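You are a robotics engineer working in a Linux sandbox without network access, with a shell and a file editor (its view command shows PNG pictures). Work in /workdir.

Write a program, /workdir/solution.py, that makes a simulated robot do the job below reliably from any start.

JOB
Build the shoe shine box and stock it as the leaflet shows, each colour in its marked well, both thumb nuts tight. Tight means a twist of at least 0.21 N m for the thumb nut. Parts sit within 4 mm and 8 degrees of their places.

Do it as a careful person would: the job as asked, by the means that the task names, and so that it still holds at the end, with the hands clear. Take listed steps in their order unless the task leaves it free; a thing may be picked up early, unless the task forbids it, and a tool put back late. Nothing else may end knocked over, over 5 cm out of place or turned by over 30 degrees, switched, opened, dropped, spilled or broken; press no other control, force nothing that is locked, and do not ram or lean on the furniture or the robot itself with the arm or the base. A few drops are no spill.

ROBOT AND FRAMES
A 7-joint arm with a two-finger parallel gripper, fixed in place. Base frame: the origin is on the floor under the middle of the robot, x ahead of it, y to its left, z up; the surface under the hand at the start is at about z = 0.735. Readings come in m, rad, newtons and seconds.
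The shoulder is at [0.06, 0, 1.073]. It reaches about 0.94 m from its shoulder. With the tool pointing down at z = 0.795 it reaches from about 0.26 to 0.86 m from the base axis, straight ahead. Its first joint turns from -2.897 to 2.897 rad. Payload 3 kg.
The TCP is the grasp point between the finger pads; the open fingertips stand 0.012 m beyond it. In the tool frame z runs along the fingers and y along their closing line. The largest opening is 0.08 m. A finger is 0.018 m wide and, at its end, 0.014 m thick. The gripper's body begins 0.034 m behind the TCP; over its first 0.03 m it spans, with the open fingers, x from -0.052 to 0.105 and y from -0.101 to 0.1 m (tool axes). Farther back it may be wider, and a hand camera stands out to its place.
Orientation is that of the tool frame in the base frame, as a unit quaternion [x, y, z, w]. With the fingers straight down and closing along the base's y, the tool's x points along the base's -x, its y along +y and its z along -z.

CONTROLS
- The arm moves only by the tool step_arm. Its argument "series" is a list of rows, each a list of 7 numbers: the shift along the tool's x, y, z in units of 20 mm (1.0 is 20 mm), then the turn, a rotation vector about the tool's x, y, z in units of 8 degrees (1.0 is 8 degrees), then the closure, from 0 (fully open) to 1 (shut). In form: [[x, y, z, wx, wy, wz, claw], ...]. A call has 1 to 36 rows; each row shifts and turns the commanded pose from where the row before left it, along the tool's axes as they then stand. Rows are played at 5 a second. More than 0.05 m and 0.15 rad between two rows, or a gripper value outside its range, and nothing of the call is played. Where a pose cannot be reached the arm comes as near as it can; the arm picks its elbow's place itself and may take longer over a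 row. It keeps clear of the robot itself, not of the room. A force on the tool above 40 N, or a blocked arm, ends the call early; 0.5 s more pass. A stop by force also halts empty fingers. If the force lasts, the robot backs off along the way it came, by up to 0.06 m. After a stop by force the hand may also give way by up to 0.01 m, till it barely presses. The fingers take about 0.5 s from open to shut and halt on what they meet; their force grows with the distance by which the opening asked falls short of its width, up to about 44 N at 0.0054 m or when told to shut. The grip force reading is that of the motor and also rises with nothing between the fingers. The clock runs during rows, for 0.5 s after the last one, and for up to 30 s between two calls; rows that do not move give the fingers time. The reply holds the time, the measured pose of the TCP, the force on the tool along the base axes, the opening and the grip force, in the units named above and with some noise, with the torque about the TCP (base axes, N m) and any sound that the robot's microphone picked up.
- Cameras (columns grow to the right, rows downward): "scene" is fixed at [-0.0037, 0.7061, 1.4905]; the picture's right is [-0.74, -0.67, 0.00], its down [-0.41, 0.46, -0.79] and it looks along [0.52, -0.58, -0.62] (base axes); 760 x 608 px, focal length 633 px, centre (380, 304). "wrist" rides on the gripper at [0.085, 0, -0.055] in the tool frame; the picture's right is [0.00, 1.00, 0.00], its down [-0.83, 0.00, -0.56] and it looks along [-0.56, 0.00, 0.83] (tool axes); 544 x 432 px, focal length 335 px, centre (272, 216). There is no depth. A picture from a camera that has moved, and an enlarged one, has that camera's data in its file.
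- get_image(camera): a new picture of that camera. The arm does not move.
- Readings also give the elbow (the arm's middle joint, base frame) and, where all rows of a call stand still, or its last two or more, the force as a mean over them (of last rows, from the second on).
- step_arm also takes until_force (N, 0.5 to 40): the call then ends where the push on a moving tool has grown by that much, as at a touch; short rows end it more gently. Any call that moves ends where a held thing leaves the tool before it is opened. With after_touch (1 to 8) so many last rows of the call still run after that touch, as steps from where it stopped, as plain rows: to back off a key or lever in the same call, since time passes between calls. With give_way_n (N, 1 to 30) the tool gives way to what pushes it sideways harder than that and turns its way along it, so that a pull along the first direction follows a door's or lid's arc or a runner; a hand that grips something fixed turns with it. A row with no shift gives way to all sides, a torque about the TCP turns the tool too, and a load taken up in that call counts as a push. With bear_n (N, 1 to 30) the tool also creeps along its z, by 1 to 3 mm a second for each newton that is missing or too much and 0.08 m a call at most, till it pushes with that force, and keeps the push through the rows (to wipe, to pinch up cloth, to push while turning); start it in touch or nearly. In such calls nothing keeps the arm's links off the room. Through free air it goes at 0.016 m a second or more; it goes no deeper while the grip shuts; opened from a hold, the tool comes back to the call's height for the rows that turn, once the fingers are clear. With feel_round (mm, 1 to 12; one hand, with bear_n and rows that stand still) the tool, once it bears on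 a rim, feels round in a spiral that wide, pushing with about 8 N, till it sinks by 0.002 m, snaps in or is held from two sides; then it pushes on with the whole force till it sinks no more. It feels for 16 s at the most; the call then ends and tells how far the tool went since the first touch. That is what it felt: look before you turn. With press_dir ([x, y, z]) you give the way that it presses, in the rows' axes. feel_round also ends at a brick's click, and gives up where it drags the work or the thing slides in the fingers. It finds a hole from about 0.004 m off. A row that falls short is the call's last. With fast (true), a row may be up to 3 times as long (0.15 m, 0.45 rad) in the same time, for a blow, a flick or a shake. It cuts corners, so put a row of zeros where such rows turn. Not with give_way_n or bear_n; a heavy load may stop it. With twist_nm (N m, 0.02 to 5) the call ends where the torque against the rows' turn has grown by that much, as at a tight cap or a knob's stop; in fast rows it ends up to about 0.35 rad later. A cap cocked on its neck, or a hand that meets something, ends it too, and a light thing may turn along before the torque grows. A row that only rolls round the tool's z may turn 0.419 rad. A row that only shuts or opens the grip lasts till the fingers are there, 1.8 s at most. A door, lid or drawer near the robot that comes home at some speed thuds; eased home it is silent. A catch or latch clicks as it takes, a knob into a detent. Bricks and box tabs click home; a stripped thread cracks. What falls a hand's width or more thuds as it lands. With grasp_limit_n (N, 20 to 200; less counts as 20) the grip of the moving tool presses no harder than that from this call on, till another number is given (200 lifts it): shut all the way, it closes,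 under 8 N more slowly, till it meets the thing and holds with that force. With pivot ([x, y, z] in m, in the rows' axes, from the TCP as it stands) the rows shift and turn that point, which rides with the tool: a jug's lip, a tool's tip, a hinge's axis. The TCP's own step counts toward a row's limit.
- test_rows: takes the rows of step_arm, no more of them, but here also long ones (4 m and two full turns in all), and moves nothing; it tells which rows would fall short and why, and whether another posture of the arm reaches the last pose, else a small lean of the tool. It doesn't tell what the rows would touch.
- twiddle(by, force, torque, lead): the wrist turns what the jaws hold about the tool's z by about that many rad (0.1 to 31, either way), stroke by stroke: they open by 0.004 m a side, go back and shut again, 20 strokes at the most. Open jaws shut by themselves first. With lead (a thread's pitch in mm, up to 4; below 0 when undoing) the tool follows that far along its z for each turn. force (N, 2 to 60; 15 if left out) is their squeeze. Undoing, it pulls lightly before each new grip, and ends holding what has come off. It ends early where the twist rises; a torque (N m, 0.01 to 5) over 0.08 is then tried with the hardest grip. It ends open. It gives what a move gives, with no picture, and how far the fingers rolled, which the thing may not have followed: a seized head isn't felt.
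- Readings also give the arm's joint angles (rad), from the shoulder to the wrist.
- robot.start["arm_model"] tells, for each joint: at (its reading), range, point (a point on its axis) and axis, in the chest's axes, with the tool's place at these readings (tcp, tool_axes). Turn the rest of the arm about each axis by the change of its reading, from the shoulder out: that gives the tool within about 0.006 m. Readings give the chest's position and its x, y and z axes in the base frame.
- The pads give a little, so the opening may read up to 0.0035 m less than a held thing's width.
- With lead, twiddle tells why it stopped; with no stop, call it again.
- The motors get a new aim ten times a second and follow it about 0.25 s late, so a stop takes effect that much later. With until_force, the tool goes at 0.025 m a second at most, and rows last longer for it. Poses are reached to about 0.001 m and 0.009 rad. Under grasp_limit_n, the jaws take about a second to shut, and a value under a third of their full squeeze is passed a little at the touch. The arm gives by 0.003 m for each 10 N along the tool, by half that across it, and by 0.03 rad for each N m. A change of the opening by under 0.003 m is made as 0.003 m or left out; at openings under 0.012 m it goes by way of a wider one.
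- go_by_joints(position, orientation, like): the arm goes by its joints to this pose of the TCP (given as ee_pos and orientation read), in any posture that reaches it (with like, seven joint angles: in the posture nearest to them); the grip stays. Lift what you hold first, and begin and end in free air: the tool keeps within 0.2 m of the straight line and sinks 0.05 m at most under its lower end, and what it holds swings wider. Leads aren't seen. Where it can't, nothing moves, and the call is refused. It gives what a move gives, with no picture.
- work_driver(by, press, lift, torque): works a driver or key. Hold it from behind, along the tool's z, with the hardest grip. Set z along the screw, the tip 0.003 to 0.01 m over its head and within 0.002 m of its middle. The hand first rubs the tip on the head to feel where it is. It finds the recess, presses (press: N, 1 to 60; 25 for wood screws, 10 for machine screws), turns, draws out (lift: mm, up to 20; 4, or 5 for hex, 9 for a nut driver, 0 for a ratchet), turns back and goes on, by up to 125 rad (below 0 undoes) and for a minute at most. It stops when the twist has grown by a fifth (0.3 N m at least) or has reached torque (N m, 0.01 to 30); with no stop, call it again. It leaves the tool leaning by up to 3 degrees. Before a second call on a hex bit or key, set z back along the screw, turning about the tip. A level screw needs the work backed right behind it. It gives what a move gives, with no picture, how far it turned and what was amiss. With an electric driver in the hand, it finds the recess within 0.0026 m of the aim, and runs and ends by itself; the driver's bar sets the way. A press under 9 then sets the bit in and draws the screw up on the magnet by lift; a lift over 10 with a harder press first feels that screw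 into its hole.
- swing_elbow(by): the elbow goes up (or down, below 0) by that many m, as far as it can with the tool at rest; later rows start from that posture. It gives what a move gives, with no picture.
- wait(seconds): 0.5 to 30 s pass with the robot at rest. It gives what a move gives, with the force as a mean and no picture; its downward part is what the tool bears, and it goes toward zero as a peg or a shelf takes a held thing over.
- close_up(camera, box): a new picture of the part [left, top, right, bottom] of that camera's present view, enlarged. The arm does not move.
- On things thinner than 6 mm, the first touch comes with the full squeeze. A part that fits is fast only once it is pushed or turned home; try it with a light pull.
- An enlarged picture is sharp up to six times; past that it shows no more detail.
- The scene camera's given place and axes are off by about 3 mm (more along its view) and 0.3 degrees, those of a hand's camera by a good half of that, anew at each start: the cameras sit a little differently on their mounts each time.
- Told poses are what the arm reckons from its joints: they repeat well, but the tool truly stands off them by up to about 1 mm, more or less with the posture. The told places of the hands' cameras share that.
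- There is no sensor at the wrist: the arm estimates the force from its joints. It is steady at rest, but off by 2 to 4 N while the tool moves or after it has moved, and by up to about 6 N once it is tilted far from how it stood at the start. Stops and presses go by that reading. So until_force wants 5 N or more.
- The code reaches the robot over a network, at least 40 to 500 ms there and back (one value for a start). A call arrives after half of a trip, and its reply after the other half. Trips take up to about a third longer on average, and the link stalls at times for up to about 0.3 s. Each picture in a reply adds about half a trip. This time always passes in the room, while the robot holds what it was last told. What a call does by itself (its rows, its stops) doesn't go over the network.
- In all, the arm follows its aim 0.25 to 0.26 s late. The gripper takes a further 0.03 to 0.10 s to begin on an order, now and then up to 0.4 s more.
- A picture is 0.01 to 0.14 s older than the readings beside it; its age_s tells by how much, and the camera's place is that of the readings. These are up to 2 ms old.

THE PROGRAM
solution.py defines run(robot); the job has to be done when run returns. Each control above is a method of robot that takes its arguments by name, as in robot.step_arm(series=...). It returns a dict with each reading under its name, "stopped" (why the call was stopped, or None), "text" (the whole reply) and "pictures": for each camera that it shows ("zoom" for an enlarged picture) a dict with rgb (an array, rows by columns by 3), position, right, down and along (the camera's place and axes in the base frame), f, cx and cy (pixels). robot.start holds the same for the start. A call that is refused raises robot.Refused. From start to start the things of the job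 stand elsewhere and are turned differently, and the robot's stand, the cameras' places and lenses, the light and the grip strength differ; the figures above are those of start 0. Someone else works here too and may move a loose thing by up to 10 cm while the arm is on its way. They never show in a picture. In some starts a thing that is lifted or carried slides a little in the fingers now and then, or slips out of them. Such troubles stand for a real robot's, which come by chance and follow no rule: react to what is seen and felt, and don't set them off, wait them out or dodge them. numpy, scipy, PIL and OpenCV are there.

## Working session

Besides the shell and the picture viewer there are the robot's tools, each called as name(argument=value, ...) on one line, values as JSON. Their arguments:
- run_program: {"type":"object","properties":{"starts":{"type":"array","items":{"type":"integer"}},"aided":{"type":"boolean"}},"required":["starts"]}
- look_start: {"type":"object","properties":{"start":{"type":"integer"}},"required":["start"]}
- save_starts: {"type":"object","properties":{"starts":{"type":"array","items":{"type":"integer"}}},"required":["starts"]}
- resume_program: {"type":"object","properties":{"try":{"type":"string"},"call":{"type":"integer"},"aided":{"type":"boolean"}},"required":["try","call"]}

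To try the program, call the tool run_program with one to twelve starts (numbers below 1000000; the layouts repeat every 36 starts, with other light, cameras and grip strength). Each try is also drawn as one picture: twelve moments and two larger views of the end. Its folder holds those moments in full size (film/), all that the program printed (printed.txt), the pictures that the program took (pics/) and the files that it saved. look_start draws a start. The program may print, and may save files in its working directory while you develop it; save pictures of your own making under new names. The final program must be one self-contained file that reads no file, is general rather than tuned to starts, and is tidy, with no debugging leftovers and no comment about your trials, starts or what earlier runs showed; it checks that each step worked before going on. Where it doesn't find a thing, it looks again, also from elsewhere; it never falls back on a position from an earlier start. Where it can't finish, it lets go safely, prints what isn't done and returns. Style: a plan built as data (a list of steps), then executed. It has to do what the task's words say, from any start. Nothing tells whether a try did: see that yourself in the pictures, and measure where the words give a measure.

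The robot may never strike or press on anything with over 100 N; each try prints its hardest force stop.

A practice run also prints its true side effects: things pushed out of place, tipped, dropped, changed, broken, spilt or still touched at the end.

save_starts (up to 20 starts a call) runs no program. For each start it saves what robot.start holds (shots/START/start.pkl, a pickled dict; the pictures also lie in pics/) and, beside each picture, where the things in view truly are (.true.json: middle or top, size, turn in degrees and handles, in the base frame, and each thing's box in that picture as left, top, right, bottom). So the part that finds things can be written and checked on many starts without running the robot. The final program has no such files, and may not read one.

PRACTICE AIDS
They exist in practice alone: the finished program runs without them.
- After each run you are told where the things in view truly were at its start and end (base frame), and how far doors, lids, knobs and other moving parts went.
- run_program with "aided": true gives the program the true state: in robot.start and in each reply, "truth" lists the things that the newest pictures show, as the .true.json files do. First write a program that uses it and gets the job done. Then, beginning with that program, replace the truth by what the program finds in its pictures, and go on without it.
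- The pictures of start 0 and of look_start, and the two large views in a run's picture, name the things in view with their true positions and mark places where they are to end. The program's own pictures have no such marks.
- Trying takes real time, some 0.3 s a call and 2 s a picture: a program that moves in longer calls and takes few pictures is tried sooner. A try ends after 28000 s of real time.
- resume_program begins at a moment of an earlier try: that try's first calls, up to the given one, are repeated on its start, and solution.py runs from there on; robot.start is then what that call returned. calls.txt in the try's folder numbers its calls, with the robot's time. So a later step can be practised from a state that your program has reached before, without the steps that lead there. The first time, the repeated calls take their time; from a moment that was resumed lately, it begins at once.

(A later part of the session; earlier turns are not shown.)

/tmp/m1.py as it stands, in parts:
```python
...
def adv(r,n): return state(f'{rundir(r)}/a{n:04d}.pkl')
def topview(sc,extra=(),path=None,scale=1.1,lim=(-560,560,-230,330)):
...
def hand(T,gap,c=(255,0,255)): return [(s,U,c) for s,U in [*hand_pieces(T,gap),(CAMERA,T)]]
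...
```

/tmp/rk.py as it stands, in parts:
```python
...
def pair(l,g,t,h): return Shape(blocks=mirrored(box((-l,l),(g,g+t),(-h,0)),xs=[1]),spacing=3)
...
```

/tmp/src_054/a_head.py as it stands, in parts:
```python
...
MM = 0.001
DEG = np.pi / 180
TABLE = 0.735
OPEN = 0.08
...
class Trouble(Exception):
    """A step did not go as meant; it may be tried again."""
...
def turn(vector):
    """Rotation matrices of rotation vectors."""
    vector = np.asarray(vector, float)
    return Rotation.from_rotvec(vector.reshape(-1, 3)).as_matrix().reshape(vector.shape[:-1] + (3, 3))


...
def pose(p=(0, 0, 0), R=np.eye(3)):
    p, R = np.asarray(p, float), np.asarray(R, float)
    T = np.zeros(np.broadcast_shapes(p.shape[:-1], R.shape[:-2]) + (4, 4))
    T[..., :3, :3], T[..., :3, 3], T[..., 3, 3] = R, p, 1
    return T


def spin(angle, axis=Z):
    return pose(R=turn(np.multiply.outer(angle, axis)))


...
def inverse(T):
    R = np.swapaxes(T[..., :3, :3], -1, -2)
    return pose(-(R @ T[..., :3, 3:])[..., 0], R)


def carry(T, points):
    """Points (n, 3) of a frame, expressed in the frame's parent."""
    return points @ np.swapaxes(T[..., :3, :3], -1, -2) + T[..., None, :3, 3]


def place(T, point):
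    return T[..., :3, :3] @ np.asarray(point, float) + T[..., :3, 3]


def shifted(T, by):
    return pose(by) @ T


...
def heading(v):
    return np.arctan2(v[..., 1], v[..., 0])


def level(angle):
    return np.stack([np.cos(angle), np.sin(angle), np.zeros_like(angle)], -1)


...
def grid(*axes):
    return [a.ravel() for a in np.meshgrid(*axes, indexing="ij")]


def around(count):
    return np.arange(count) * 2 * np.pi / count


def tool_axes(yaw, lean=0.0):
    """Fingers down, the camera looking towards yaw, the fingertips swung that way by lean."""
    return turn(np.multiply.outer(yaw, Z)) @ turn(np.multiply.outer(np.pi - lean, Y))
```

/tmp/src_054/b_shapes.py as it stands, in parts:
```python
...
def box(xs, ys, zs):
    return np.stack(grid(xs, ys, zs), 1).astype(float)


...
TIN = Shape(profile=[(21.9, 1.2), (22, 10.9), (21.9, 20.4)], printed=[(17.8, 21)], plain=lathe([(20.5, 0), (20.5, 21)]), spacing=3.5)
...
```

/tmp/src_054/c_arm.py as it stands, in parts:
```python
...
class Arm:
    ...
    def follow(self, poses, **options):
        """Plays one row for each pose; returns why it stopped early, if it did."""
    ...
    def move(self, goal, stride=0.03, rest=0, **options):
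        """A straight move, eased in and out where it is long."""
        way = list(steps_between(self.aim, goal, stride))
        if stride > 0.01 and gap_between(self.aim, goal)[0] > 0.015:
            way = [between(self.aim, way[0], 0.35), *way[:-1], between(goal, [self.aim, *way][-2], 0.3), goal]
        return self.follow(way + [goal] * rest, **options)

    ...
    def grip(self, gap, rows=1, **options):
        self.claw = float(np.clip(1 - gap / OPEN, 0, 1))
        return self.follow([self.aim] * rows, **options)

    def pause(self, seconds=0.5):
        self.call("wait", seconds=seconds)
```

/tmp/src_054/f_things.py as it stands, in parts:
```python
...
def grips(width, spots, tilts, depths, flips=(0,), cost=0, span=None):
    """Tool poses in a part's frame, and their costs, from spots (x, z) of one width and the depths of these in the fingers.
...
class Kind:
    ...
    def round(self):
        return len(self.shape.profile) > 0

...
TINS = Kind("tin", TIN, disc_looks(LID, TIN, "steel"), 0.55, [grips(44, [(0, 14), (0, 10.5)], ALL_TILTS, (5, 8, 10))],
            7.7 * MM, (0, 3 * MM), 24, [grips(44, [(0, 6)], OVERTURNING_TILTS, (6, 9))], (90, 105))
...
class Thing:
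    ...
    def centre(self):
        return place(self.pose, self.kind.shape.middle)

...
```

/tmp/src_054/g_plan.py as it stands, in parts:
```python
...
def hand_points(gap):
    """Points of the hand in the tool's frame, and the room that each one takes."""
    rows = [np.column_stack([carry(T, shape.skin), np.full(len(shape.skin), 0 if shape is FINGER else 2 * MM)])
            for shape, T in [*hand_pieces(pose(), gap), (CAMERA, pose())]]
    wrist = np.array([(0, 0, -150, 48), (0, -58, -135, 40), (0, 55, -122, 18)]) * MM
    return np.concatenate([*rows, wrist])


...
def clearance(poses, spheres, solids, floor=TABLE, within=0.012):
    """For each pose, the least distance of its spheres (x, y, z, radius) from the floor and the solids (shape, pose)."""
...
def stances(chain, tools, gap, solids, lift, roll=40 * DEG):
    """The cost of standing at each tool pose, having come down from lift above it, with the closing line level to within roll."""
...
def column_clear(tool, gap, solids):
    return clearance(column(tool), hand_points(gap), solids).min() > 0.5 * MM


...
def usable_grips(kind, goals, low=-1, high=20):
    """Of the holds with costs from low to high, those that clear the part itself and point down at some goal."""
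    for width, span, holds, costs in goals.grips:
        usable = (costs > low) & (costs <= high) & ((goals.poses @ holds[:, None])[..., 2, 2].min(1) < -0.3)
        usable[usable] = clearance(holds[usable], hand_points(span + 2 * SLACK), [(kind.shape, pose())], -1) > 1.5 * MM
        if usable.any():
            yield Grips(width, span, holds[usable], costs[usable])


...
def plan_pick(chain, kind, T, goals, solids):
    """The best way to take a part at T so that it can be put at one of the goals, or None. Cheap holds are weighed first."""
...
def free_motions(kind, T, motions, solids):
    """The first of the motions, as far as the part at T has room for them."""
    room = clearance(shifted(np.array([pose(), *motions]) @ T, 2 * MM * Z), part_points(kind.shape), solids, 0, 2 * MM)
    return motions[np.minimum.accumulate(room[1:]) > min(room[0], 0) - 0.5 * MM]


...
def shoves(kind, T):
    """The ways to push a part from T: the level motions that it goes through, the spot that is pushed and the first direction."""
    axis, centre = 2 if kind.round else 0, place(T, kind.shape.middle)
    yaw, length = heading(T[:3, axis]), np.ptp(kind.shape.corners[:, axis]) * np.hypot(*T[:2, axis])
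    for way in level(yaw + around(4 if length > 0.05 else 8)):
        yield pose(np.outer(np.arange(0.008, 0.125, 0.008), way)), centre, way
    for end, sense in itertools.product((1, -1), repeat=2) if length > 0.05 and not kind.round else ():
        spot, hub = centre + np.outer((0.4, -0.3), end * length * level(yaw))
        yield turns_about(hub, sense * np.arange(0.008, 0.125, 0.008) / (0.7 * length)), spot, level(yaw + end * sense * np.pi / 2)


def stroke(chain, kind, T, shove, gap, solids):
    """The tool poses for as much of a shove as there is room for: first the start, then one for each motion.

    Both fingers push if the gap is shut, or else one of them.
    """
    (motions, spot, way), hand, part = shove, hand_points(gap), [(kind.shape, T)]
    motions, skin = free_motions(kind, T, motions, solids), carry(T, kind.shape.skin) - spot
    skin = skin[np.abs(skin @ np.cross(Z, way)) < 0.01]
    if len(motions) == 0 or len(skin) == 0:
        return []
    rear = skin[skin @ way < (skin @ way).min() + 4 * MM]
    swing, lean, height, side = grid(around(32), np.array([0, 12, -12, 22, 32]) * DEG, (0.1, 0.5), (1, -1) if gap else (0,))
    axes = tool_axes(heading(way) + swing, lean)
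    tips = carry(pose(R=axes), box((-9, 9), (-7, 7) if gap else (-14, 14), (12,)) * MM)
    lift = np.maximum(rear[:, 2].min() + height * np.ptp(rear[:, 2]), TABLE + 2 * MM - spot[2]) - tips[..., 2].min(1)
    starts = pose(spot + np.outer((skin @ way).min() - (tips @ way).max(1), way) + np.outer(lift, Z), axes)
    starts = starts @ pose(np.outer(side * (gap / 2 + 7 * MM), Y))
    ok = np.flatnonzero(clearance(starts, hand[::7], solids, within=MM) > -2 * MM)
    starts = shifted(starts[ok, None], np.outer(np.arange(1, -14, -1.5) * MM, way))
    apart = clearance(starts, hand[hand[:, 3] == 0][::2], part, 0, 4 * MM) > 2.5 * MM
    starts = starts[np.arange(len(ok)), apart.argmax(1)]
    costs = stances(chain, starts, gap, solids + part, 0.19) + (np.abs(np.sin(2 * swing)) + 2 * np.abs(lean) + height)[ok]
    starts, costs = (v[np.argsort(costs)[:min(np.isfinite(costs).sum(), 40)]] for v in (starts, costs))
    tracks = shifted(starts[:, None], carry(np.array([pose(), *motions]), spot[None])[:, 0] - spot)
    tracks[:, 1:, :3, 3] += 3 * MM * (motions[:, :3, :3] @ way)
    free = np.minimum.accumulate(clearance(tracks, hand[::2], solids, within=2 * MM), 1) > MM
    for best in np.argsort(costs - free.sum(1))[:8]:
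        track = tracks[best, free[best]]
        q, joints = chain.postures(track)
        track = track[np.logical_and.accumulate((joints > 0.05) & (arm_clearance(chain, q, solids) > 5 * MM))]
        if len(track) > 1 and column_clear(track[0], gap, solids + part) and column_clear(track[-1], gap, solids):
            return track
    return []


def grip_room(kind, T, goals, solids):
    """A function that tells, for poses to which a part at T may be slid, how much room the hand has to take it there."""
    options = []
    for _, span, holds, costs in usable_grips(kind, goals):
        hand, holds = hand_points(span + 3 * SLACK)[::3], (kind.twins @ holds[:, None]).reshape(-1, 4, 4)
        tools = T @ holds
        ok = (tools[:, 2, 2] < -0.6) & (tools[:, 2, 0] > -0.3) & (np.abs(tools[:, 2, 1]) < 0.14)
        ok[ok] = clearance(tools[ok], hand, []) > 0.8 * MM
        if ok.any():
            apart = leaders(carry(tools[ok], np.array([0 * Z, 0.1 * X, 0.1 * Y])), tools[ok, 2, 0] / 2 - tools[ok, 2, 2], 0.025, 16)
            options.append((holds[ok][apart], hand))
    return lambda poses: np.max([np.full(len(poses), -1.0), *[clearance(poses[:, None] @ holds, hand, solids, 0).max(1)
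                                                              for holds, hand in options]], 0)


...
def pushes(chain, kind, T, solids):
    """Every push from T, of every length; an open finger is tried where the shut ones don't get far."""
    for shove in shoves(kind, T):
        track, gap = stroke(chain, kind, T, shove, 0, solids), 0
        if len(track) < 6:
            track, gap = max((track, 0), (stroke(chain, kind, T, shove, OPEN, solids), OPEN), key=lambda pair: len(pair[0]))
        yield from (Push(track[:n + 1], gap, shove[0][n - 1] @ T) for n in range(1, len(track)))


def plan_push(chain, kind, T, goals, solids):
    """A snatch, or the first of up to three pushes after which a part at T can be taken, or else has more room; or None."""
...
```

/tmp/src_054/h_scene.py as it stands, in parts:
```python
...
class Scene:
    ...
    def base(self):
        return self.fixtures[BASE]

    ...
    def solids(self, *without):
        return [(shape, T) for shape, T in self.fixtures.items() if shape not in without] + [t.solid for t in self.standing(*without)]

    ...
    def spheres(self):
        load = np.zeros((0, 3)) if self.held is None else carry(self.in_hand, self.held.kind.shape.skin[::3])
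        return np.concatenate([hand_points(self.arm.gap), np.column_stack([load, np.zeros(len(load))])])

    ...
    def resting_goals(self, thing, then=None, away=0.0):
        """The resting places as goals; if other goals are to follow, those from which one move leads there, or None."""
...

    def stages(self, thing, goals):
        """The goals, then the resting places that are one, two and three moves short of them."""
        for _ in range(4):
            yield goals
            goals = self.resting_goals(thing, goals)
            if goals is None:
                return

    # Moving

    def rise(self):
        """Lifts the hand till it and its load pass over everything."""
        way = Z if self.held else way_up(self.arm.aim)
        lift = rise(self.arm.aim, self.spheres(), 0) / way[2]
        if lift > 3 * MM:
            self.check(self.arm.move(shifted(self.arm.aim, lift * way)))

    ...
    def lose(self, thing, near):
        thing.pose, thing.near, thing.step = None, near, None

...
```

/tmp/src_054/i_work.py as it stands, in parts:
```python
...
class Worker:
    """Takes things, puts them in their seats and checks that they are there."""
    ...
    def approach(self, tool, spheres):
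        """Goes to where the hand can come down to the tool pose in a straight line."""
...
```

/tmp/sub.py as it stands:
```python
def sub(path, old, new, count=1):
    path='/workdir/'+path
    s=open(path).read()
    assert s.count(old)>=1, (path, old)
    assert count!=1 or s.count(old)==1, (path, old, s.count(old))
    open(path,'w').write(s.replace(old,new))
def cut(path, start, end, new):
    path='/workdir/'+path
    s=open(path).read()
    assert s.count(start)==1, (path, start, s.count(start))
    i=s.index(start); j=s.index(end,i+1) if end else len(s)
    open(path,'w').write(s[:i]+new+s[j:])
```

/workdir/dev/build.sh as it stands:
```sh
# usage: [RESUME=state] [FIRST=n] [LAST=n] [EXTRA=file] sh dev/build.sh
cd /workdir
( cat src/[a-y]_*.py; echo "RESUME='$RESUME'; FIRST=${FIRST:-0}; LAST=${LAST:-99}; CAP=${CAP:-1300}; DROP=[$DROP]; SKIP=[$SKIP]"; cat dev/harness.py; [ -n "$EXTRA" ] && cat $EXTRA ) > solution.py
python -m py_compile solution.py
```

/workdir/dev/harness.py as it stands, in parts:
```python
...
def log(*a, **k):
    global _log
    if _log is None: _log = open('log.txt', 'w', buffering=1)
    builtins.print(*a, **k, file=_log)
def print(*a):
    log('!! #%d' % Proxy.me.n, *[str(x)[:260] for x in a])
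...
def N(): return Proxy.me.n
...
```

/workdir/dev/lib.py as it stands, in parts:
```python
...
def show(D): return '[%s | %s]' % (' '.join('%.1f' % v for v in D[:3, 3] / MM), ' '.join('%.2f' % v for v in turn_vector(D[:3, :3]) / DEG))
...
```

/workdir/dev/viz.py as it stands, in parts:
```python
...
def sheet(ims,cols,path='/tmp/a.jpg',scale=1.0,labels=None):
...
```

View /tmp/a.jpg

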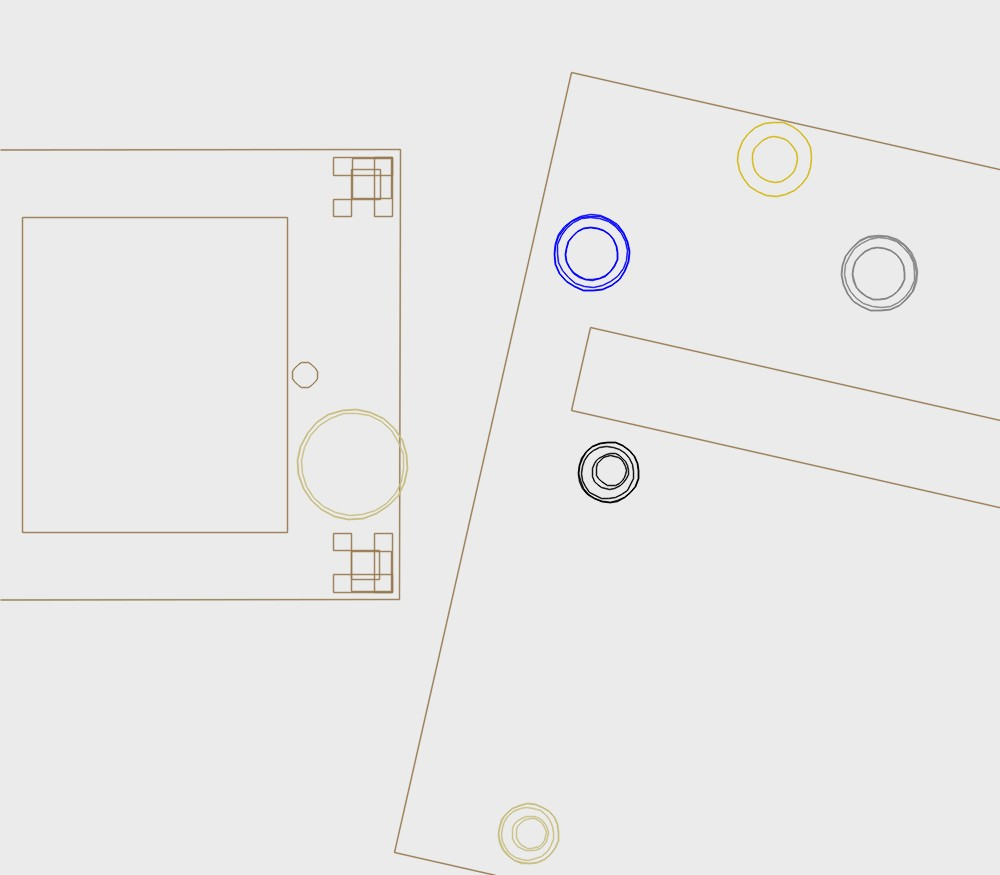

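```bash
cd /workdir; export OMP_NUM_THREADS=1 OPENBLAS_NUM_THREADS=1; cat > /tmp/w2.py <<'EOF'
import sys; sys.path.insert(0,'/tmp')
from m1 import *
w=adv('055_151',98); sc=w.scene; t=[t for t in sc.things if t.kind is TINS and t.paint=='cream'][0]
ch=w.arm.chain; solids=sc.solids(t); B=inverse(sc.base); part=[t.solid]
top=carry(t.pose,TIN.corners)[:,2].max(); print((top-sc.base[2,3])/MM)
for gap in (0,OPEN):
 hand_=hand_points(gap); fing=hand_[hand_[:,3]==0]
 for ang in (-15,0,15,30,45,60,75,90):
  way=sc.base[:3,:3]@level(ang*DEG)
  out=[]
  for sink in (1.5,2.5,4,6):
    swing,lean,roll,side=grid(around(24),np.array([0,15,-15,30,-30,45])*DEG,np.array([0,15,-15,30,-30])*DEG,(1,-1) if gap else (0,))
    axes=tool_axes(swing,lean)@turn(np.outer(roll,X))
    tips=carry(pose(R=axes),box((-9,9),(-7,7) if gap else (-14,14),(12,))*MM)
    low=tips[np.arange(len(tips)),tips[...,2].argmin(1)]
    lowest=(tips[...,2]<tips[...,2].min(1,keepdims=True)+0.3*MM)
    low=(tips*lowest[...,None]).sum(1)/lowest.sum(1)[:,None]
    st=pose(np.append(t.centre[:2],top-sink*MM)-0.022*way-low,axes)@pose(np.outer(side*(gap/2+7*MM),Y))
    st=st[clearance(st,hand_[::7],solids,within=MM)>-3*MM]
    if not len(st): out.append(0); continue
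    st=shifted(st[:,None],np.outer(np.arange(2,-14,-1)*MM,way))
    ap=clearance(st,fing,part,0,4*MM)>0.5*MM
    st=st[np.arange(len(st)),ap.argmax(1)]
    c=stances(ch,st,gap,solids,0.19)
    out.append(int(np.isfinite(c).sum()))
  print(gap,ang,out)
EOF
time python /tmp/w2.py
```

```text
35.469054336676905
0 -15 [2, 0, 0, 0]
0 0 [1, 0, 1, 0]
0 15 [7, 0, 2, 1]
0 30 [6, 5, 2, 0]
0 45 [19, 14, 4, 3]
0 60 [0, 0, 0, 0]
0 75 [0, 0, 0, 0]
0 90 [0, 0, 0, 0]
0.08 -15 [17, 2, 10, 11]
0.08 0 [9, 1, 6, 11]
0.08 15 [27, 3, 4, 10]
0.08 30 [59, 30, 14, 19]
0.08 45 [78, 72, 48, 38]
0.08 60 [19, 14, 12, 16]
0.08 75 [0, 0, 6, 7]
0.08 90 [0, 0, 0, 0]
real	0m54.635s
user	0m53.878s
sys	0m0.727s
```

```bash
cd /workdir; for s in 114 128; do echo == $s; grep -E '^(!|STEP|   T )' runs/042_start$s/log.txt | awk '/^STEP 4/{p=1} p' | head -32 | cut -c1-210; done
```

```text
== 114
STEP 4 white a bottle into its well call 190 cpu 64
!! #199 make room white bottle
!! #199 set aside cream dauber
!  #205 take cream dauber cost 0.1 gap 38 hold [-0.0 0.0 68.0 | 0.00 -0.00 0.00] tool z [-0. -0. -1.]
   T #214 held cream dauber in tool [-0.5  0.6 24.9], believed [ 0.   0.  24.2] tilt 0
!! #215 set down cream dauber
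!  #234 take white bottle cost 24.0 gap 44 hold [-6.8 0.0 33.2 | -0.00 -105.00 -0.00] tool z [ 0.18  0.18 -0.97]
   T #243 held white bottle in tool [-11.4   0.9  10.9], believed [-10.4   0.    9.8] tilt 90
!! #244 set down white bottle
   T #246 white bottle moved [0.877, 0.218, 0.779] -> [0.886, 0.092, 0.753] tilt 90 -> 97 yaw 137.0 -> 5.0 (tcp [0.87 0.21 0.94])
!! #246 lost white bottle near [0.88 0.22 0.86]
!! #246 a bottle into its well: the white bottle has left the fingers
   T #247 white bottle moved [0.886, 0.092, 0.753] -> [0.92, 0.077, 0.75] tilt 97 -> 90 yaw 5.0 -> -5.0 (tcp [0.87 0.21 0.94])
STEP 4 white a bottle into its well call 247 cpu 177
   T #248 white bottle moved [0.92, 0.077, 0.75] -> [0.987, 0.071, 0.75] tilt 90 -> 90 yaw -5.0 -> -4.0 (tcp [0.87 0.21 0.94])
!! #259 lost white bottle near [0.88 0.22 0.86]
!! #286 make room white bottle
!! #286 a bottle into its well: there is no way to take the white bottle
STEP 4 white a bottle into its well call 287 cpu 273
!! #299 make room white bottle
!! #299 a bottle into its well: there is no way to take the white bottle
STEP 4 white a bottle into its well call 300 cpu 355
!! #312 make room white bottle
!! #312 a bottle into its well: there is no way to take the white bottle
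STEP 4 white a bottle into its well call 313 cpu 442
!! #325 make room white bottle
!! #325 a bottle into its well: there is no way to take the white bottle
STEP 4 white a bottle into its well call 326 cpu 532
!! #338 make room white bottle
!! #338 a bottle into its well: there is no way to take the white bottle
STEP 4 white a bottle into its well call 339 cpu 620
!! #351 make room white bottle
== 128
STEP 4 white a bottle into its well call 159 cpu 62
!! #168 make room white bottle
!! #168 set aside brown dauber
!  #174 take brown dauber cost 0.0 gap 38 hold [-0.0 0.0 68.0 | 0.00 -0.00 0.00] tool z [-0.  0. -1.]
   T #183 held brown dauber in tool [-0.9  0.7 23.7], believed [ 0.   0.  24.2] tilt 0
!! #184 set down brown dauber
!! #203 make room white bottle
!! #203 set aside brown dauber
!  #209 take brown dauber cost 0.0 gap 38 hold [-0.0 0.0 68.0 | 0.00 -0.00 0.00] tool z [-0. -0. -1.]
   T #218 held brown dauber in tool [-0.6  0.5 23.9], believed [ 0.   0.  24.2] tilt 0
!! #219 set down brown dauber
!! #238 make room white bottle
!! #238 set aside brown dauber
!  #244 take brown dauber cost 0.0 gap 38 hold [-0.0 0.0 68.0 | 0.00 -0.00 0.00] tool z [-0.  0. -1.]
   T #253 held brown dauber in tool [ 0.   0.5 24.1], believed [ 0.   0.  24.2] tilt 0
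!! #254 set down brown dauber
!  #273 take white bottle cost 20.4 gap 44 hold [4.9 0.0 13.1 | 0.00 135.00 0.00] tool z [ 0.5   0.49 -0.71]
   T #280 white bottle moved [0.937, 0.157, 0.75] -> [1.019, 0.12, 0.75] tilt 90 -> 90 yaw 135.0 -> -86.0 (tcp [0.91 0.13 0.79])
!! #281 a bottle into its well: the white bottle is not where it was
STEP 4 white a bottle into its well call 282 cpu 342
!! #297 lost white bottle near [0.94 0.16 0.75]
!! #315 make room white bottle
!! #315 a bottle into its well: there is no way to take the white bottle
STEP 4 white a bottle into its well call 316 cpu 443
!! #328 make room white bottle
!! #328 a bottle into its well: there is no way to take the white bottle
STEP 4 white a bottle into its well call 329 cpu 545
!! #341 make room white bottle
!! #341 a bottle into its well: there is no way to take the white bottle
STEP 4 white a bottle into its well call 342 cpu 646
!! #354 make room white bottle
!! #354 a bottle into its well: there is no way to take the white bottle
```

```bash
cd /workdir; export OMP_NUM_THREADS=1 OPENBLAS_NUM_THREADS=1; python - <<'EOF'
import sys; sys.path.insert(0,'/tmp')
from sub import *
sub('src/g_plan.py','around(4 if length > 0.05 else 8)','around(4 if length > 0.05 else 16)')
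sub('src/g_plan.py','''def stroke(chain, kind, T, shove, gap, solids):
    """The tool poses for as much of a shove as there is room for: first the start, then one for each motion.

    Both fingers push if the gap is shut, or else one of them.
    """''','''def stroke(chain, kind, T, shove, solids, gap, heights, rolls):
    """The tool poses for as much of a shove as there is room for: first the start, then one for each motion.

    Both fingers push if the gap is shut, or else one of them; the heights are shares of the side that is pushed.
    """''')
sub('src/g_plan.py','''    swing, lean, height, side = grid(around(32), np.array([0, 12, -12, 22, 32]) * DEG, (0.1, 0.5), (1, -1) if gap else (0,))
    axes = tool_axes(heading(way) + swing, lean)
''','''    swing, lean, height, roll, side = grid(around(32), np.array([0, 12, -12, 22, 32]) * DEG, heights, rolls, (1, -1) if gap else (0,))
    axes = tool_axes(heading(way) + swing, lean) @ turn(np.outer(roll * side * DEG, X))
''')
sub('src/g_plan.py','''    """Every push from T, of every length; an open finger is tried where the shut ones don't get far."""
    for shove in shoves(kind, T):
        track, gap = stroke(chain, kind, T, shove, 0, solids), 0
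        if len(track) < 6:
            track, gap = max((track, 0), (stroke(chain, kind, T, shove, OPEN, solids), OPEN), key=lambda pair: len(pair[0]))
''','''    """Every push from T, of every length. Where the shut fingers don't get far, an open one is tried, and then its corner."""
    for shove in shoves(kind, T):
        track, gap = [], 0
        for style in ((0, (0.1, 0.5), (0,)), (OPEN, (0.1, 0.5), (0,)), (OPEN, (0.75,), (0, 15, 30))):
            if len(track) < 6:
                track, gap = max((track, gap), (stroke(chain, kind, T, shove, solids, *style), style[0]), key=lambda pair: len(pair[0]))
''')
EOF
cat > /tmp/w1.py <<'EOF'
import sys; sys.path.insert(0,'/tmp')
from m1 import *
import lib
w=adv('055_151',98); sc=w.scene; t=[t for t in sc.things if t.kind is TINS and t.paint=='cream'][0]
ch=w.arm.chain; solids=sc.solids(t); B=inverse(sc.base)
for shove in shoves(t.kind,t.pose):
    t0=time.time()
    n=len(free_motions(t.kind,t.pose,shove[0],solids))
    if n: print((B[:3,:3]@shove[2]).round(2), n, [len(stroke(ch,t.kind,t.pose,shove,solids,*g)) for g in ((0, (0.1, 0.5), (0,)), (OPEN, (0.1, 0.5), (0,)), (OPEN, (0.75,), (0,)),(OPEN, (0.75,), (15,30)),(OPEN, (0.75,), (-15,-30)))], '%.1f'%(time.time()-t0))
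g=sc.resting_goals(t); t0=time.time()
p=plan_push(ch,t.kind,t.pose,g,solids); print(time.time()-t0)
if p:
    print(p.gap,len(p.track),show(B@p.track[0]),show(B@p.end))
    sheet([topview(sc,hand(p.track[0],p.gap)+[(TIN,p.end,(0,255,255))],scale=2.5,lim=(0,400,-200,150))],1)
EOF
python /tmp/w1.py
```

```text
[ 0.23  0.97 -0.  ] 9 [0, 0, 0, 0, 0] 0.8
[-0.16  0.99 -0.  ] 1 [0, 0, 0, 0, 0] 0.4
[-0.53  0.85 -0.  ] 1 [0, 0, 0, 0, 0] 0.6
[ 0.81 -0.58  0.  ] 1 [0, 0, 0, 0, 0] 0.8
[ 0.97 -0.23  0.  ] 10 [0, 0, 0, 0, 0] 0.7
[0.99 0.16 0.  ] 8 [0, 0, 0, 0, 0] 0.7
[0.85 0.53 0.  ] 10 [0, 0, 0, 0, 0] 0.7
[ 0.58  0.81 -0.  ] 12 [0, 0, 0, 0, 0] 1.6
4.141636610031128
```

```bash
cd /workdir; export OMP_NUM_THREADS=1 OPENBLAS_NUM_THREADS=1; cat > /tmp/w2.py <<'EOF'
import sys; sys.path.insert(0,'/tmp')
from m1 import *
w=adv('055_151',98); sc=w.scene; t=[t for t in sc.things if t.kind is TINS and t.paint=='cream'][0]
ch=w.arm.chain; solids=sc.solids(t); B=inverse(sc.base); part=[t.solid]
top=carry(t.pose,TIN.corners)[:,2].max(); print((top-sc.base[2,3])/MM)
for gap in (OPEN,):
 hand_=hand_points(gap); fing=hand_[hand_[:,3]==0]
 for ang in (0,15,30,45,60):
  way=sc.base[:3,:3]@level(ang*DEG)
  out=[]
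  for sink in (2.5,4,6):
    swing,lean,roll,side=grid(around(24),np.array([0,15,-15,30,-30,45])*DEG,np.array([0,15,-15,30,-30])*DEG,(1,-1) if gap else (0,))
    axes=tool_axes(swing,lean)@turn(np.outer(roll,X))
    tips=carry(pose(R=axes),box((-9,9),(-7,7) if gap else (-14,14),(12,))*MM)
    lowest=(tips[...,2]<tips[...,2].min(1,keepdims=True)+0.3*MM)
    low=(tips*lowest[...,None]).sum(1)/lowest.sum(1)[:,None]
    st=pose(np.append(t.centre[:2],top-sink*MM)-0.022*way-low,axes)@pose(np.outer(side*(gap/2+7*MM),Y))
    ok=np.flatnonzero(clearance(st,hand_[::7],solids,within=MM)>-3*MM); st=st[ok]
    if not len(st): out.append(0); continue
    st=shifted(st[:,None],np.outer(np.arange(2,-14,-1)*MM,way))
    ap=clearance(st,fing,part,0,4*MM)>1*MM
    st=st[np.arange(len(st)),ap.argmax(1)]
    c=stances(ch,st,gap,solids+part,0.19)
    good=[i for i in np.flatnonzero(np.isfinite(c)) if column_clear(st[i],gap,solids)]
    res=[]
    for i in good:
        tr=shifted(st[i],np.outer(np.arange(0,0.04,0.004),way)); fr=np.minimum.accumulate(clearance(tr,hand_,solids,within=2*MM))>0.5*MM
        res.append((int(fr.sum())*4,int(round(lean[ok[i]]/DEG)),int(round(roll[ok[i]]*side[ok[i]]/DEG)),int(round((swing[ok[i]]-heading(way))/DEG))%360,bool(column_clear(st[i],gap,part))))
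    print(ang,sink,int(np.isfinite(c).sum()),len(good),sorted(res)[::-1][:4])
EOF
time python /tmp/w2.py
```

```text
35.469054336676905
0 2.5 0 0 []
0 4 0 0 []
0 6 0 0 []
15 2.5 0 0 []
15 4 0 0 []
15 6 0 0 []
30 2.5 16 9 [(40, 30, -15, 32, True), (40, 30, -30, 47, True), (40, 30, -30, 32, True), (40, -30, -15, 212, True)]
30 4 3 0 []
30 6 0 0 []
45 2.5 55 46 [(40, 30, -15, 17, True), (40, 30, -30, 32, True), (40, 15, -15, 62, True), (40, -30, -15, 197, True)]
45 4 28 24 [(40, 30, -30, 17, True), (40, -30, -30, 197, True), (36, 30, -30, 32, True), (36, -30, -30, 212, True)]
45 6 15 12 [(40, 30, -30, 17, True), (40, -30, -30, 197, True), (36, 30, -30, 32, True), (32, -30, -15, 182, True)]
60 2.5 11 10 [(32, -15, -30, 272, True), (28, 15, -30, 92, True), (28, -15, -30, 257, True), (20, 15, -30, 77, True)]
60 4 6 6 [(28, -15, -30, 257, True), (20, 15, -30, 77, True), (12, 0, 0, 182, True), (12, 0, 0, 2, True)]
60 6 7 7 [(12, 0, 0, 182, True), (12, 0, 0, 2, True), (8, 0, 0, 197, True), (8, 0, 0, 17, True)]
real	0m23.324s
user	0m22.995s
sys	0m0.194s
```

```bash
cd /workdir; export OMP_NUM_THREADS=1 OPENBLAS_NUM_THREADS=1; python - <<'EOF'
import sys; sys.path.insert(0,'/tmp')
from sub import *
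sub('src/g_plan.py','turn(np.outer(roll * side * DEG, X))','turn(np.outer(-roll * side * DEG, X))')
sub('src/g_plan.py','''    lift = np.maximum(rear[:, 2].min() + height * np.ptp(rear[:, 2]), TABLE + 2 * MM - spot[2]) - tips[..., 2].min(1)
    starts = pose(spot + np.outer((skin @ way).min() - (tips @ way).max(1), way) + np.outer(lift, Z), axes)
''','''    lowest = tips[..., 2:] < tips[..., 2:].min(1, keepdims=True) + 0.3 * MM
    lift = np.maximum(rear[:, 2].min() + height * np.ptp(rear[:, 2]), TABLE + 2 * MM - spot[2])
    starts = pose(spot + (skin @ way).min() * way + np.outer(lift, Z) - (tips * lowest).sum(1) / lowest.sum(1), axes)
''')
sub('src/g_plan.py','np.outer(np.arange(1, -14, -1.5) * MM, way))','np.outer(np.arange(0, -24, -1.2) * MM, way))')
sub('src/g_plan.py','(OPEN, (0.75,), (0, 15, 30))','(OPEN, (0.7, 0.85), (15, 30))')
EOF
sed -i 's/(OPEN, (0.75,), (0,)),(OPEN, (0.75,), (15,30)),(OPEN, (0.75,), (-15,-30))/(OPEN, (0.7,), (15,30)),(OPEN, (0.85,), (15,30))/' /tmp/w1.py; python /tmp/w1.py
```

```text
[ 0.23  0.97 -0.  ] 9 [0, 0, 0, 0] 1.0
[-0.16  0.99 -0.  ] 1 [0, 0, 0, 0] 0.8
[-0.53  0.85 -0.  ] 1 [0, 0, 0, 0] 0.9
[ 0.81 -0.58  0.  ] 1 [0, 0, 0, 0] 1.6
[ 0.97 -0.23  0.  ] 10 [0, 0, 0, 0] 1.6
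[0.99 0.16 0.  ] 8 [0, 0, 0, 0] 1.5
[0.85 0.53 0.  ] 10 [0, 0, 0, 0] 1.6
[ 0.58  0.81 -0.  ] 12 [0, 0, 0, 0] 1.8
12.468393325805664
```

```bash
cd /workdir; export OMP_NUM_THREADS=1 OPENBLAS_NUM_THREADS=1; cat > /tmp/w3.py <<'EOF'
import sys; sys.path.insert(0,'/tmp')
from m1 import *
import lib, inspect as I
w=adv('055_151',98); sc=w.scene; t=[t for t in sc.things if t.kind is TINS and t.paint=='cream'][0]
ch=w.arm.chain; solids=sc.solids(t); B=inverse(sc.base)
s=open('/workdir/src/g_plan.py').read(); s=s[s.index('def stroke'):s.index('def grip_room')]
s=s.replace("    starts, costs = (v","    print(len(ok), np.isfinite(costs).sum(), rear[:,2].min()-T[2,3], rear[:,2].max()-T[2,3], np.bincount(apart.argmax(1)))\n    starts, costs = (v").replace("        if len(track) > 1","        print(free[best].sum(), len(track), len(track) and (column_clear(track[0], gap, solids + part), column_clear(track[-1], gap, solids)))\n        if len(track) > 1")
exec(s)
for shove in shoves(t.kind,t.pose):
    if (B[:3,:3]@shove[2]).min()>-0.01 and (B[:3,:3]@shove[2])[:2].min()>0.5: print((B[:3,:3]@shove[2])); stroke(ch,t.kind,t.pose,shove,solids,OPEN,(0.7,0.85),(15,30))
EOF
python /tmp/w3.py
```

```text
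[0.849 0.529 0.   ]
797 1 -0.7603435861653568 -0.739343586161206 [ 8  0 24 79 70 52 40 60 52 31 60 49 41 49 57 30 44 42  2  7]
3 3 (np.False_, np.False_)
[ 0.582  0.813 -0.   ]
697 32 -0.7603435861616109 -0.7393435861581588 [ 6  0  1 78 65 56 43 63 35 35 47 29 44 38 58 34 28 30  0  7]
3 3 (np.True_, np.False_)
1 1 (np.True_, np.True_)
1 1 (np.True_, np.True_)
2 2 (np.True_, np.False_)
1 1 (np.True_, np.True_)
1 1 (np.True_, np.True_)
1 1 (np.True_, np.True_)
1 1 (np.True_, np.True_)
```

```bash
cd /workdir; export OMP_NUM_THREADS=1 OPENBLAS_NUM_THREADS=1; cat > /tmp/w3.py <<'EOF'
import sys; sys.path.insert(0,'/tmp')
from m1 import *
w=adv('055_151',98); sc=w.scene; t=[t for t in sc.things if t.kind is TINS and t.paint=='cream'][0]
ch=w.arm.chain; solids=sc.solids(t); B=inverse(sc.base)
s0=open('/workdir/src/g_plan.py').read(); s0=s0[s0.index('def stroke'):s0.index('def grip_room')]
for name,s in (('as is',s0),('apart 1.5',s0.replace('> 2.5 * MM','> 1.5 * MM')),('apart 1.5, all 40',s0.replace('> 2.5 * MM','> 1.5 * MM').replace('[:8]','[:40]'))):
  exec(s); out=[]
  for a in range(20,70,5):
    way=sc.base[:3,:3]@level(a*DEG); shove=(pose(np.outer(np.arange(0.008, 0.125, 0.008), way)),t.centre,way)
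    out.append((a,len(stroke(ch,t.kind,t.pose,shove,solids,OPEN,(0.7,0.85),(15,30)))))
  print(name,out)
EOF
python /tmp/w3.py
```

```text
as is [(20, 0), (25, 0), (30, 0), (35, 6), (40, 6), (45, 7), (50, 0), (55, 0), (60, 0), (65, 0)]
apart 1.5 [(20, 0), (25, 0), (30, 0), (35, 6), (40, 5), (45, 7), (50, 3), (55, 0), (60, 0), (65, 0)]
apart 1.5, all 40 [(20, 0), (25, 0), (30, 0), (35, 6), (40, 5), (45, 7), (50, 3), (55, 0), (60, 0), (65, 0)]
```

```bash
cd /workdir; python - <<'EOF'
import sys; sys.path.insert(0,'/tmp')
from sub import *
cut('src/h_scene.py','    def stages(self','    # Moving','''    def stages(self, thing, goals):
        """The goals, then, if the thing can be moved at all, the resting places that are one, two and three moves short of them."""
        yield goals
        if plan_pick(self.arm.chain, thing.kind, thing.pose, self.resting_goals(thing), self.solids(thing)):
            for _ in range(3):
                goals = self.resting_goals(thing, goals)
                if goals is None:
                    return
                yield goals

''')
EOF
sed -n '/def stages/,/def rise/p' src/h_scene.py; grep -n '^STEP [12] ' runs/055_start147/log.txt; ls runs/055_start147/s00*.pkl
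cat > /tmp/x8.py <<'EOF'
ATTEMPTS = 30
_put = Worker.put
_count = [0]
def _drop(s, step):
    sc, arm = s.scene, s.arm
    if _count[0] >= len(SPOTS): return _put(s, step)
    x, y, z = SPOTS[_count[0]]; _count[0] += 1
    t = sc.held
    for dz in (0, 10, 20, 30, 45):
        goals = sc.base @ pose(np.array([x, y, z + dz]) * MM) @ spin(around(24))
        tools = goals @ inverse(sc.in_hand)
        c = stances(arm.chain, tools, sc.grips.span + 0.005, sc.solids(), 0.15)
        if np.isfinite(c.min()): break
    tool = tools[c.argmin()]
    sc.rise(); s.approach(tool, sc.spheres()); arm.move(tool, rest=2)
    sc.held = None; sc.lose(t, goals[0, :3, 3]); t.guesses = []
    arm.grip(sc.grips.span + 0.005, rows=3); arm.follow([shifted(arm.aim, 0.02 * k * Z) for k in range(1, 7)]); arm.pause(1.0)
    tr = arm.robot.get_image(camera='wrist').get('truth') or []
    log('!! #%d STAGED DROP %d' % (N(), _count[0]), dz, [((place(inverse(sc.base), x['centre']) / MM).round().tolist(), x.get('tilt')) for x in tr if np.linalg.norm(x['centre'] - goals[0, :3, 3]) < 0.08 and t.kind.name.split()[-1] in x['name']])
    raise Trouble('dropped')
Worker.put = _drop
EOF
(echo "SPOTS=[(140,-35,38),(139,33,38),(-138,-33,38),(-138,34,38)]"; cat /tmp/x8.py) > /tmp/x8a.py; RESUME="055:147:47:1:2" EXTRA=/tmp/x8a.py sh dev/build.sh
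```

```text
    def stages(self, thing, goals):
        """The goals, then, if the thing can be moved at all, the resting places that are one, two and three moves short of them."""
        yield goals
        if plan_pick(self.arm.chain, thing.kind, thing.pose, self.resting_goals(thing), self.solids(thing)):
            for _ in range(3):
                goals = self.resting_goals(thing, goals)
                if goals is None:
                    return
                yield goals

    # Moving

    def rise(self):
6:STEP 1 cream a tin into its well call 48 cpu 27
32:STEP 2 brown a tin into its well call 85 cpu 34
runs/055_start147/s0000.pkl
runs/055_start147/s0047.pkl
runs/055_start147/s0084.pkl
```

resume_program(try="055_start147", call=47, aided=true)

```text
start 147: the program ran to its end; ended at 1597 s after 645 calls; force stops 0; side effects: none; picture: runs/061_start147/film.png
truly, at the start (base frame, m): shine box base middle [0.509, 0.385, 0.818], turned -42.0 degrees; green end panel middle [0.153, 0.633, 0.805], turned 43.0 degrees; red side panel middle [0.318, 0.57, 0.769], turned 43.0 degrees; green end panel middle [0.27, 0.74, 0.805], turned 43.0 degrees; red side panel middle [0.349, 0.537, 0.769], turned 43.0 degrees; yellow divider middle [0.291, 0.6, 0.769], turned 43.0 degrees; foot rest middle [0.251, 0.644, 0.762], turned 43.0 degrees; black polish tin middle [0.798, 0.052, 0.753], turned 132.0 degrees; black dauber middle [0.732, 0.286, 0.787], turned 88.0 degrees; brown polish tin middle [0.592, 0.063, 0.753], turned 73.0 degrees; brown dauber middle [0.863, 0.087, 0.779], turned 66.0 degrees; cream polish tin middle [0.682, 0.079, 0.753], turned -166.0 degrees; cream dauber middle [0.87, 0.144, 0.787], turned -164.0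 degrees; blue bottle middle [0.568, 0.153, 0.789], turned 102.0 degrees; white bottle middle [0.825, 0.194, 0.789], turned -55.0 degrees; thumb nut middle [0.665, 0.232, 0.751], turned -143.0 degrees
truly, at the end (base frame, m): shine box base middle [0.51, 0.384, 0.818], turned -41.0 degrees; green end panel middle [0.153, 0.633, 0.805], turned 43.0 degrees; red side panel middle [0.591, 0.13, 0.769], turned 135.0 degrees; green end panel middle [0.27, 0.74, 0.805], turned 43.0 degrees; red side panel middle [0.321, 0.573, 0.769], turned 43.0 degrees; yellow divider middle [0.291, 0.6, 0.769], turned 43.0 degrees; foot rest middle [0.251, 0.644, 0.762], turned 43.0 degrees; black polish tin middle [0.798, 0.052, 0.753], turned 132.0 degrees; black dauber middle [0.668, 0.124, 0.787], turned 58.0 degrees; brown polish tin middle [0.592, 0.063, 0.753], turned 73.0 degrees; brown dauber middle [0.863, 0.087, 0.779], turned 66.0 degrees; cream polish tin middle [0.575, 0.326, 0.773], turned -6.0 degrees; cream dauber middle [0.87, 0.144, 0.787], turned -164.0 degrees; blue bottle middle [0.701, -0.014, 0.789], turned 85.0 degrees; white bottle middle [0.825, 0.194, 0.789], turned -55.0 degrees; thumb nut middle [0.652, 0.212, 0.751], turned -142.0 degrees
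left [] calls 692 cpu 1009
```

```bash
cd /workdir; d=$(ls -d runs/* | tail -1); grep -E '^(!|STEP|   T |Trace|  File|\w*Error)|stopped' $d/log.txt | cut -c1-220
```

```text
STEP 1 cream a tin into its well call 48 cpu 2
!  #54 take cream tin cost 2.8 gap 58 hold [1.4 0.0 21.9 | 0.00 10.00 0.00] tool z [-0.17 -0.   -0.98]
   T #63 held cream polish tin in tool [-0.2 -0.2 10.9], believed [-0.6  0.  11.4] tilt 0
   T #66 held cream polish tin in tool [ 0.  -0.2 13.1], believed [-0.6  0.  11.4] tilt 3
!! #68 lost cream tin near [0.59 0.27 0.77]
   T #69 cream polish tin moved [0.592, 0.266, 0.782] -> [0.589, 0.262, 0.759] tilt 3 -> 0 yaw 45.0 -> 42.0 (tcp [0.59 0.26 0.8 ])
!! #72 STAGED DROP 1 0 [([141.0, -39.0, 24.0], 0)]
!! #72 a tin into its well: dropped
STEP 1 cream a tin into its well call 73 cpu 7
!! #98 make room cream tin
!! #98 push cream tin gap 80 n 2 move [4.7 6.5 -0.0 | -0.00 0.00 -0.00]
!! #106 lost cream tin near [0.6  0.27 0.76]
!! #125 make room cream tin
!! #125 set aside blue bottle
!  #131 take blue bottle cost 0.0 gap 35 hold [-0.0 0.0 86.0 | 0.00 -0.00 0.00] tool z [-0.  0. -1.]
   T #140 held blue bottle in tool [-0.1 -0.2 39.7], believed [ 0.   0.  40.3] tilt 0
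!! #141 set down blue bottle
!! #157 make room cream tin
!! #157 push cream tin gap 80 n 2 move [5.3 6.0 -0.0 | -0.00 0.00 -0.00]
   T #165 cream polish tin moved [0.589, 0.262, 0.759] -> [0.598, 0.264, 0.759] tilt 0 -> 0 yaw 42.0 -> 42.0 (tcp [0.61 0.24 0.8 ])
!! #165 lost cream tin near [0.6  0.26 0.76]
!! #184 make room cream tin
!! #184 push cream tin gap 80 n 5 move [31.3 6.7 -0.0 | -0.00 -0.00 -0.00]
!! #188 a tin into its well: the cream tin is not where it was
STEP 1 cream a tin into its well call 189 cpu 306
!! #200 make room cream tin
!! #200 push cream tin gap 80 n 5 move [28.2 15.1 -0.0 | -0.00 -0.00 -0.00]
   T #208 cream polish tin moved [0.598, 0.264, 0.759] -> [0.622, 0.251, 0.754] tilt 0 -> 30 yaw 42.0 -> 39.0 (tcp [0.57 0.25 0.81])
!! #208 lost cream tin near [0.63 0.26 0.76]
!  #230 take cream tin cost 4.6 gap 58 hold [3.4 0.0 23.4 | 0.00 20.00 0.00] tool z [-0.1   0.14 -0.98]
   T #239 held cream polish tin in tool [-1.3 -0.2 13. ], believed [-1.2  0.  13.3] tilt 30
!! #244 lost cream tin near [0.64 0.32 0.77]
   T #245 cream polish tin moved [0.635, 0.317, 0.783] -> [0.635, 0.317, 0.759] tilt 0 -> 0 yaw -28.0 -> -28.0 (tcp [0.64 0.32 0.8 ])
!! #248 STAGED DROP 2 0 [([139.0, 33.0, 24.0], 0)]
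!! #248 a tin into its well: dropped
STEP 1 cream a tin into its well call 249 cpu 374
!! #277 make room cream tin
!! #277 set aside black dauber
!  #283 take black dauber cost 0.0 gap 38 hold [-0.0 0.0 68.0 | 0.00 -0.00 0.00] tool z [-0.  0. -1.]
   T #292 held black dauber in tool [ 0.8  0.1 24.4], believed [ 0.   0.  24.2] tilt 0
!! #293 set down black dauber
!! #309 make room cream tin
!! #309 a tin into its well: there is no way to take the cream tin
STEP 1 cream a tin into its well call 310 cpu 551
!! #319 make room cream tin
!! #319 a tin into its well: there is no way to take the cream tin
STEP 1 cream a tin into its well call 320 cpu 605
!! #329 make room cream tin
!! #329 push cream tin gap 80 n 6 move [20.7 -34.2 0.0 | 0.00 0.00 -0.00]
   T #337 cream polish tin moved [0.635, 0.317, 0.759] -> [0.629, 0.289, 0.759] tilt 0 -> 0 yaw -28.0 -> -28.0 (tcp [0.67 0.28 0.8 ])
!! #337 lost cream tin near [0.63 0.27 0.76]
!! #356 make room cream tin
!! #356 set aside yellow thumb nut
!  #362 take yellow thumb nut cost 1.3 gap 43 hold [-0.0 0.0 17.5 | 0.00 -0.00 0.00] tool z [-0.  0. -1.]
   T #371 held thumb nut in tool [ 1.7 -7.  37.5], believed [0.  0.  9.5] tilt 18
!! #371 lost yellow thumb nut near [0.67 0.23 0.77]
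!! #371 a tin into its well: the yellow thumb nut has left the fingers
   T #372 thumb nut moved [0.66, 0.227, 0.753] -> [0.662, 0.23, 0.751] tilt 18 -> 0 yaw -143.0 -> -142.0 (tcp [0.66 0.23 0.79])
STEP 1 cream a tin into its well call 372 cpu 709
!! #388 make room cream tin
!! #388 set aside yellow thumb nut
!  #394 take yellow thumb nut cost 1.3 gap 43 hold [-0.0 0.0 17.5 | 0.00 -0.00 0.00] tool z [-0.  0. -1.]
   T #403 held thumb nut in tool [-0.8 -0.  10.5], believed [0.  0.  9.5] tilt 0
!! #404 set down yellow thumb nut
   #406 step_arm: stopped in row 5: the held thing left the tool; the commanded pose is now the measured one [0.4, -0.8, -0.5] [-0.13, 0.1, 0.02]
   T #406 thumb nut moved [0.662, 0.231, 0.781] -> [0.652, 0.212, 0.751] tilt 0 -> 0 yaw -142.0 -> -142.0 (tcp [0.66 0.23 0.89])
!! #406 lost yellow thumb nut near [0.66 0.23 0.83]
!! #406 a tin into its well: the yellow thumb nut has left the fingers
STEP 1 cream a tin into its well call 407 cpu 768
!! #417 lost yellow thumb nut near [0.66 0.23 0.83]
!  #438 take cream tin cost 7.8 gap 51 hold [3.4 0.0 23.4 | 0.00 20.00 0.00] tool z [-0.    0.34 -0.94]
   T #447 held cream polish tin in tool [-0.9  0.1 13.4], believed [-1.2  0.  13.3] tilt 0
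   #449 step_arm: heard: thud / stopped in row 7: the held thing left the tool; the commanded pose is now the measured one [-0.8, 0.6, 0.0] [-0.09, -0.07, -0.02]
   T #449 cream polish tin moved [0.629, 0.29, 0.79] -> [0.637, 0.294, 0.759] tilt 0 -> 0 yaw -28.0 -> -29.0 (tcp [0.63 0.29 0.95])
!! #449 lost cream tin near [0.63 0.29 0.86]
!! #449 a tin into its well: the cream tin has left the fingers
STEP 1 cream a tin into its well call 450 cpu 776
!  #465 take cream tin cost 6.0 gap 58 hold [3.4 0.0 23.4 | 0.00 20.00 0.00] tool z [-0.24  0.25 -0.94]
   T #474 held cream polish tin in tool [-1.1 -0.5 13.1], believed [-1.2  0.  13.3] tilt 0
!! #479 lost cream tin near [0.43 0.5  0.77]
   T #480 cream polish tin moved [0.429, 0.502, 0.783] -> [0.428, 0.502, 0.759] tilt 0 -> 0 yaw 50.0 -> 50.0 (tcp [0.43 0.5  0.8 ])
!! #483 STAGED DROP 4 0 [([-139.0, 34.0, 24.0], 0)]
!! #483 a tin into its well: dropped
STEP 1 cream a tin into its well call 484 cpu 785
!! #512 make room cream tin
!! #512 set aside red side panel
!  #518 take red side panel cost 1.7 gap 22 hold [24.5 0.0 39.0 | 0.00 10.00 0.00] tool z [-0.13 -0.12 -0.98]
   T #527 held red side panel in tool [22.3  3.6 16.9], believed [21.9  3.  17. ] tilt 0
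!! #528 set down red side panel
!! #548 make room cream tin
!! #548 set aside red side panel
!  #554 take red side panel cost 4.5 gap 22 hold [-35.0 0.0 45.8 | 0.00 -20.00 0.00] tool z [ 0.25  0.23 -0.94]
   T #563 held red side panel in tool [-25.6   2.7  30.1], believed [-26.1   3.   30.6] tilt 0
!! #564 set down red side panel
   #574 step_arm: stopped in row 10: the force on the tool changed by as much as was asked; the commanded pose now lies on the r [2.2, -1.9, 0.5] [-0.02, -0.05, 0.28]
!! #588 make room cream tin
!! #588 push cream tin gap 80 n 7 move [-47.0 -9.6 0.0 | 0.00 0.00 -0.00]
   T #596 cream polish tin moved [0.428, 0.502, 0.759] -> [0.394, 0.521, 0.757] tilt 0 -> 10 yaw 50.0 -> 50.0 (tcp [0.38 0.54 0.8 ])
!! #596 lost cream tin near [0.38 0.53 0.76]
!! #620 make room cream tin
!! #620 set aside red side panel
!  #631 take red side panel cost 4.6 gap 22 hold [-35.0 0.0 45.8 | 0.00 -20.00 0.00] tool z [ 0.69  0.64 -0.34]
   T #642 held red side panel in tool [-37.2   2.9  30.3], believed [-26.1   3.   30.6] tilt 90
!! #643 set down red side panel
   T #655 red side panel moved [0.321, 0.572, 0.774] -> [0.321, 0.573, 0.769] tilt 2 -> 0 yaw 42.0 -> 43.0 (tcp [0.29 0.54 0.79])
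!  #666 take cream tin cost 3.7 gap 58 hold [1.4 0.0 21.9 | 0.00 10.00 0.00] tool z [ 0.27 -0.2  -0.94]
   T #675 held cream polish tin in tool [-0.6  0.2 11.6], believed [-0.6  0.  11.4] tilt 10
```

```bash
cd /workdir; cat > /tmp/x9.py <<'EOF'
_run = run
def run(robot):
    rng = np.random.default_rng(int(robot.start['pictures']['wrist']['rgb'].astype(np.int64).sum()) % 1000003)
    DROP[:] = rng.choice([1, 2, 3, 4, 5, 6, 7, 8, 10, 11, 12, 13, 14, 16, 17, 19], 5, replace=False).tolist()
    _run(robot)
EOF
CAP=2200 EXTRA=/tmp/x9.py sh dev/build.sh
```

```text
(no output)
```

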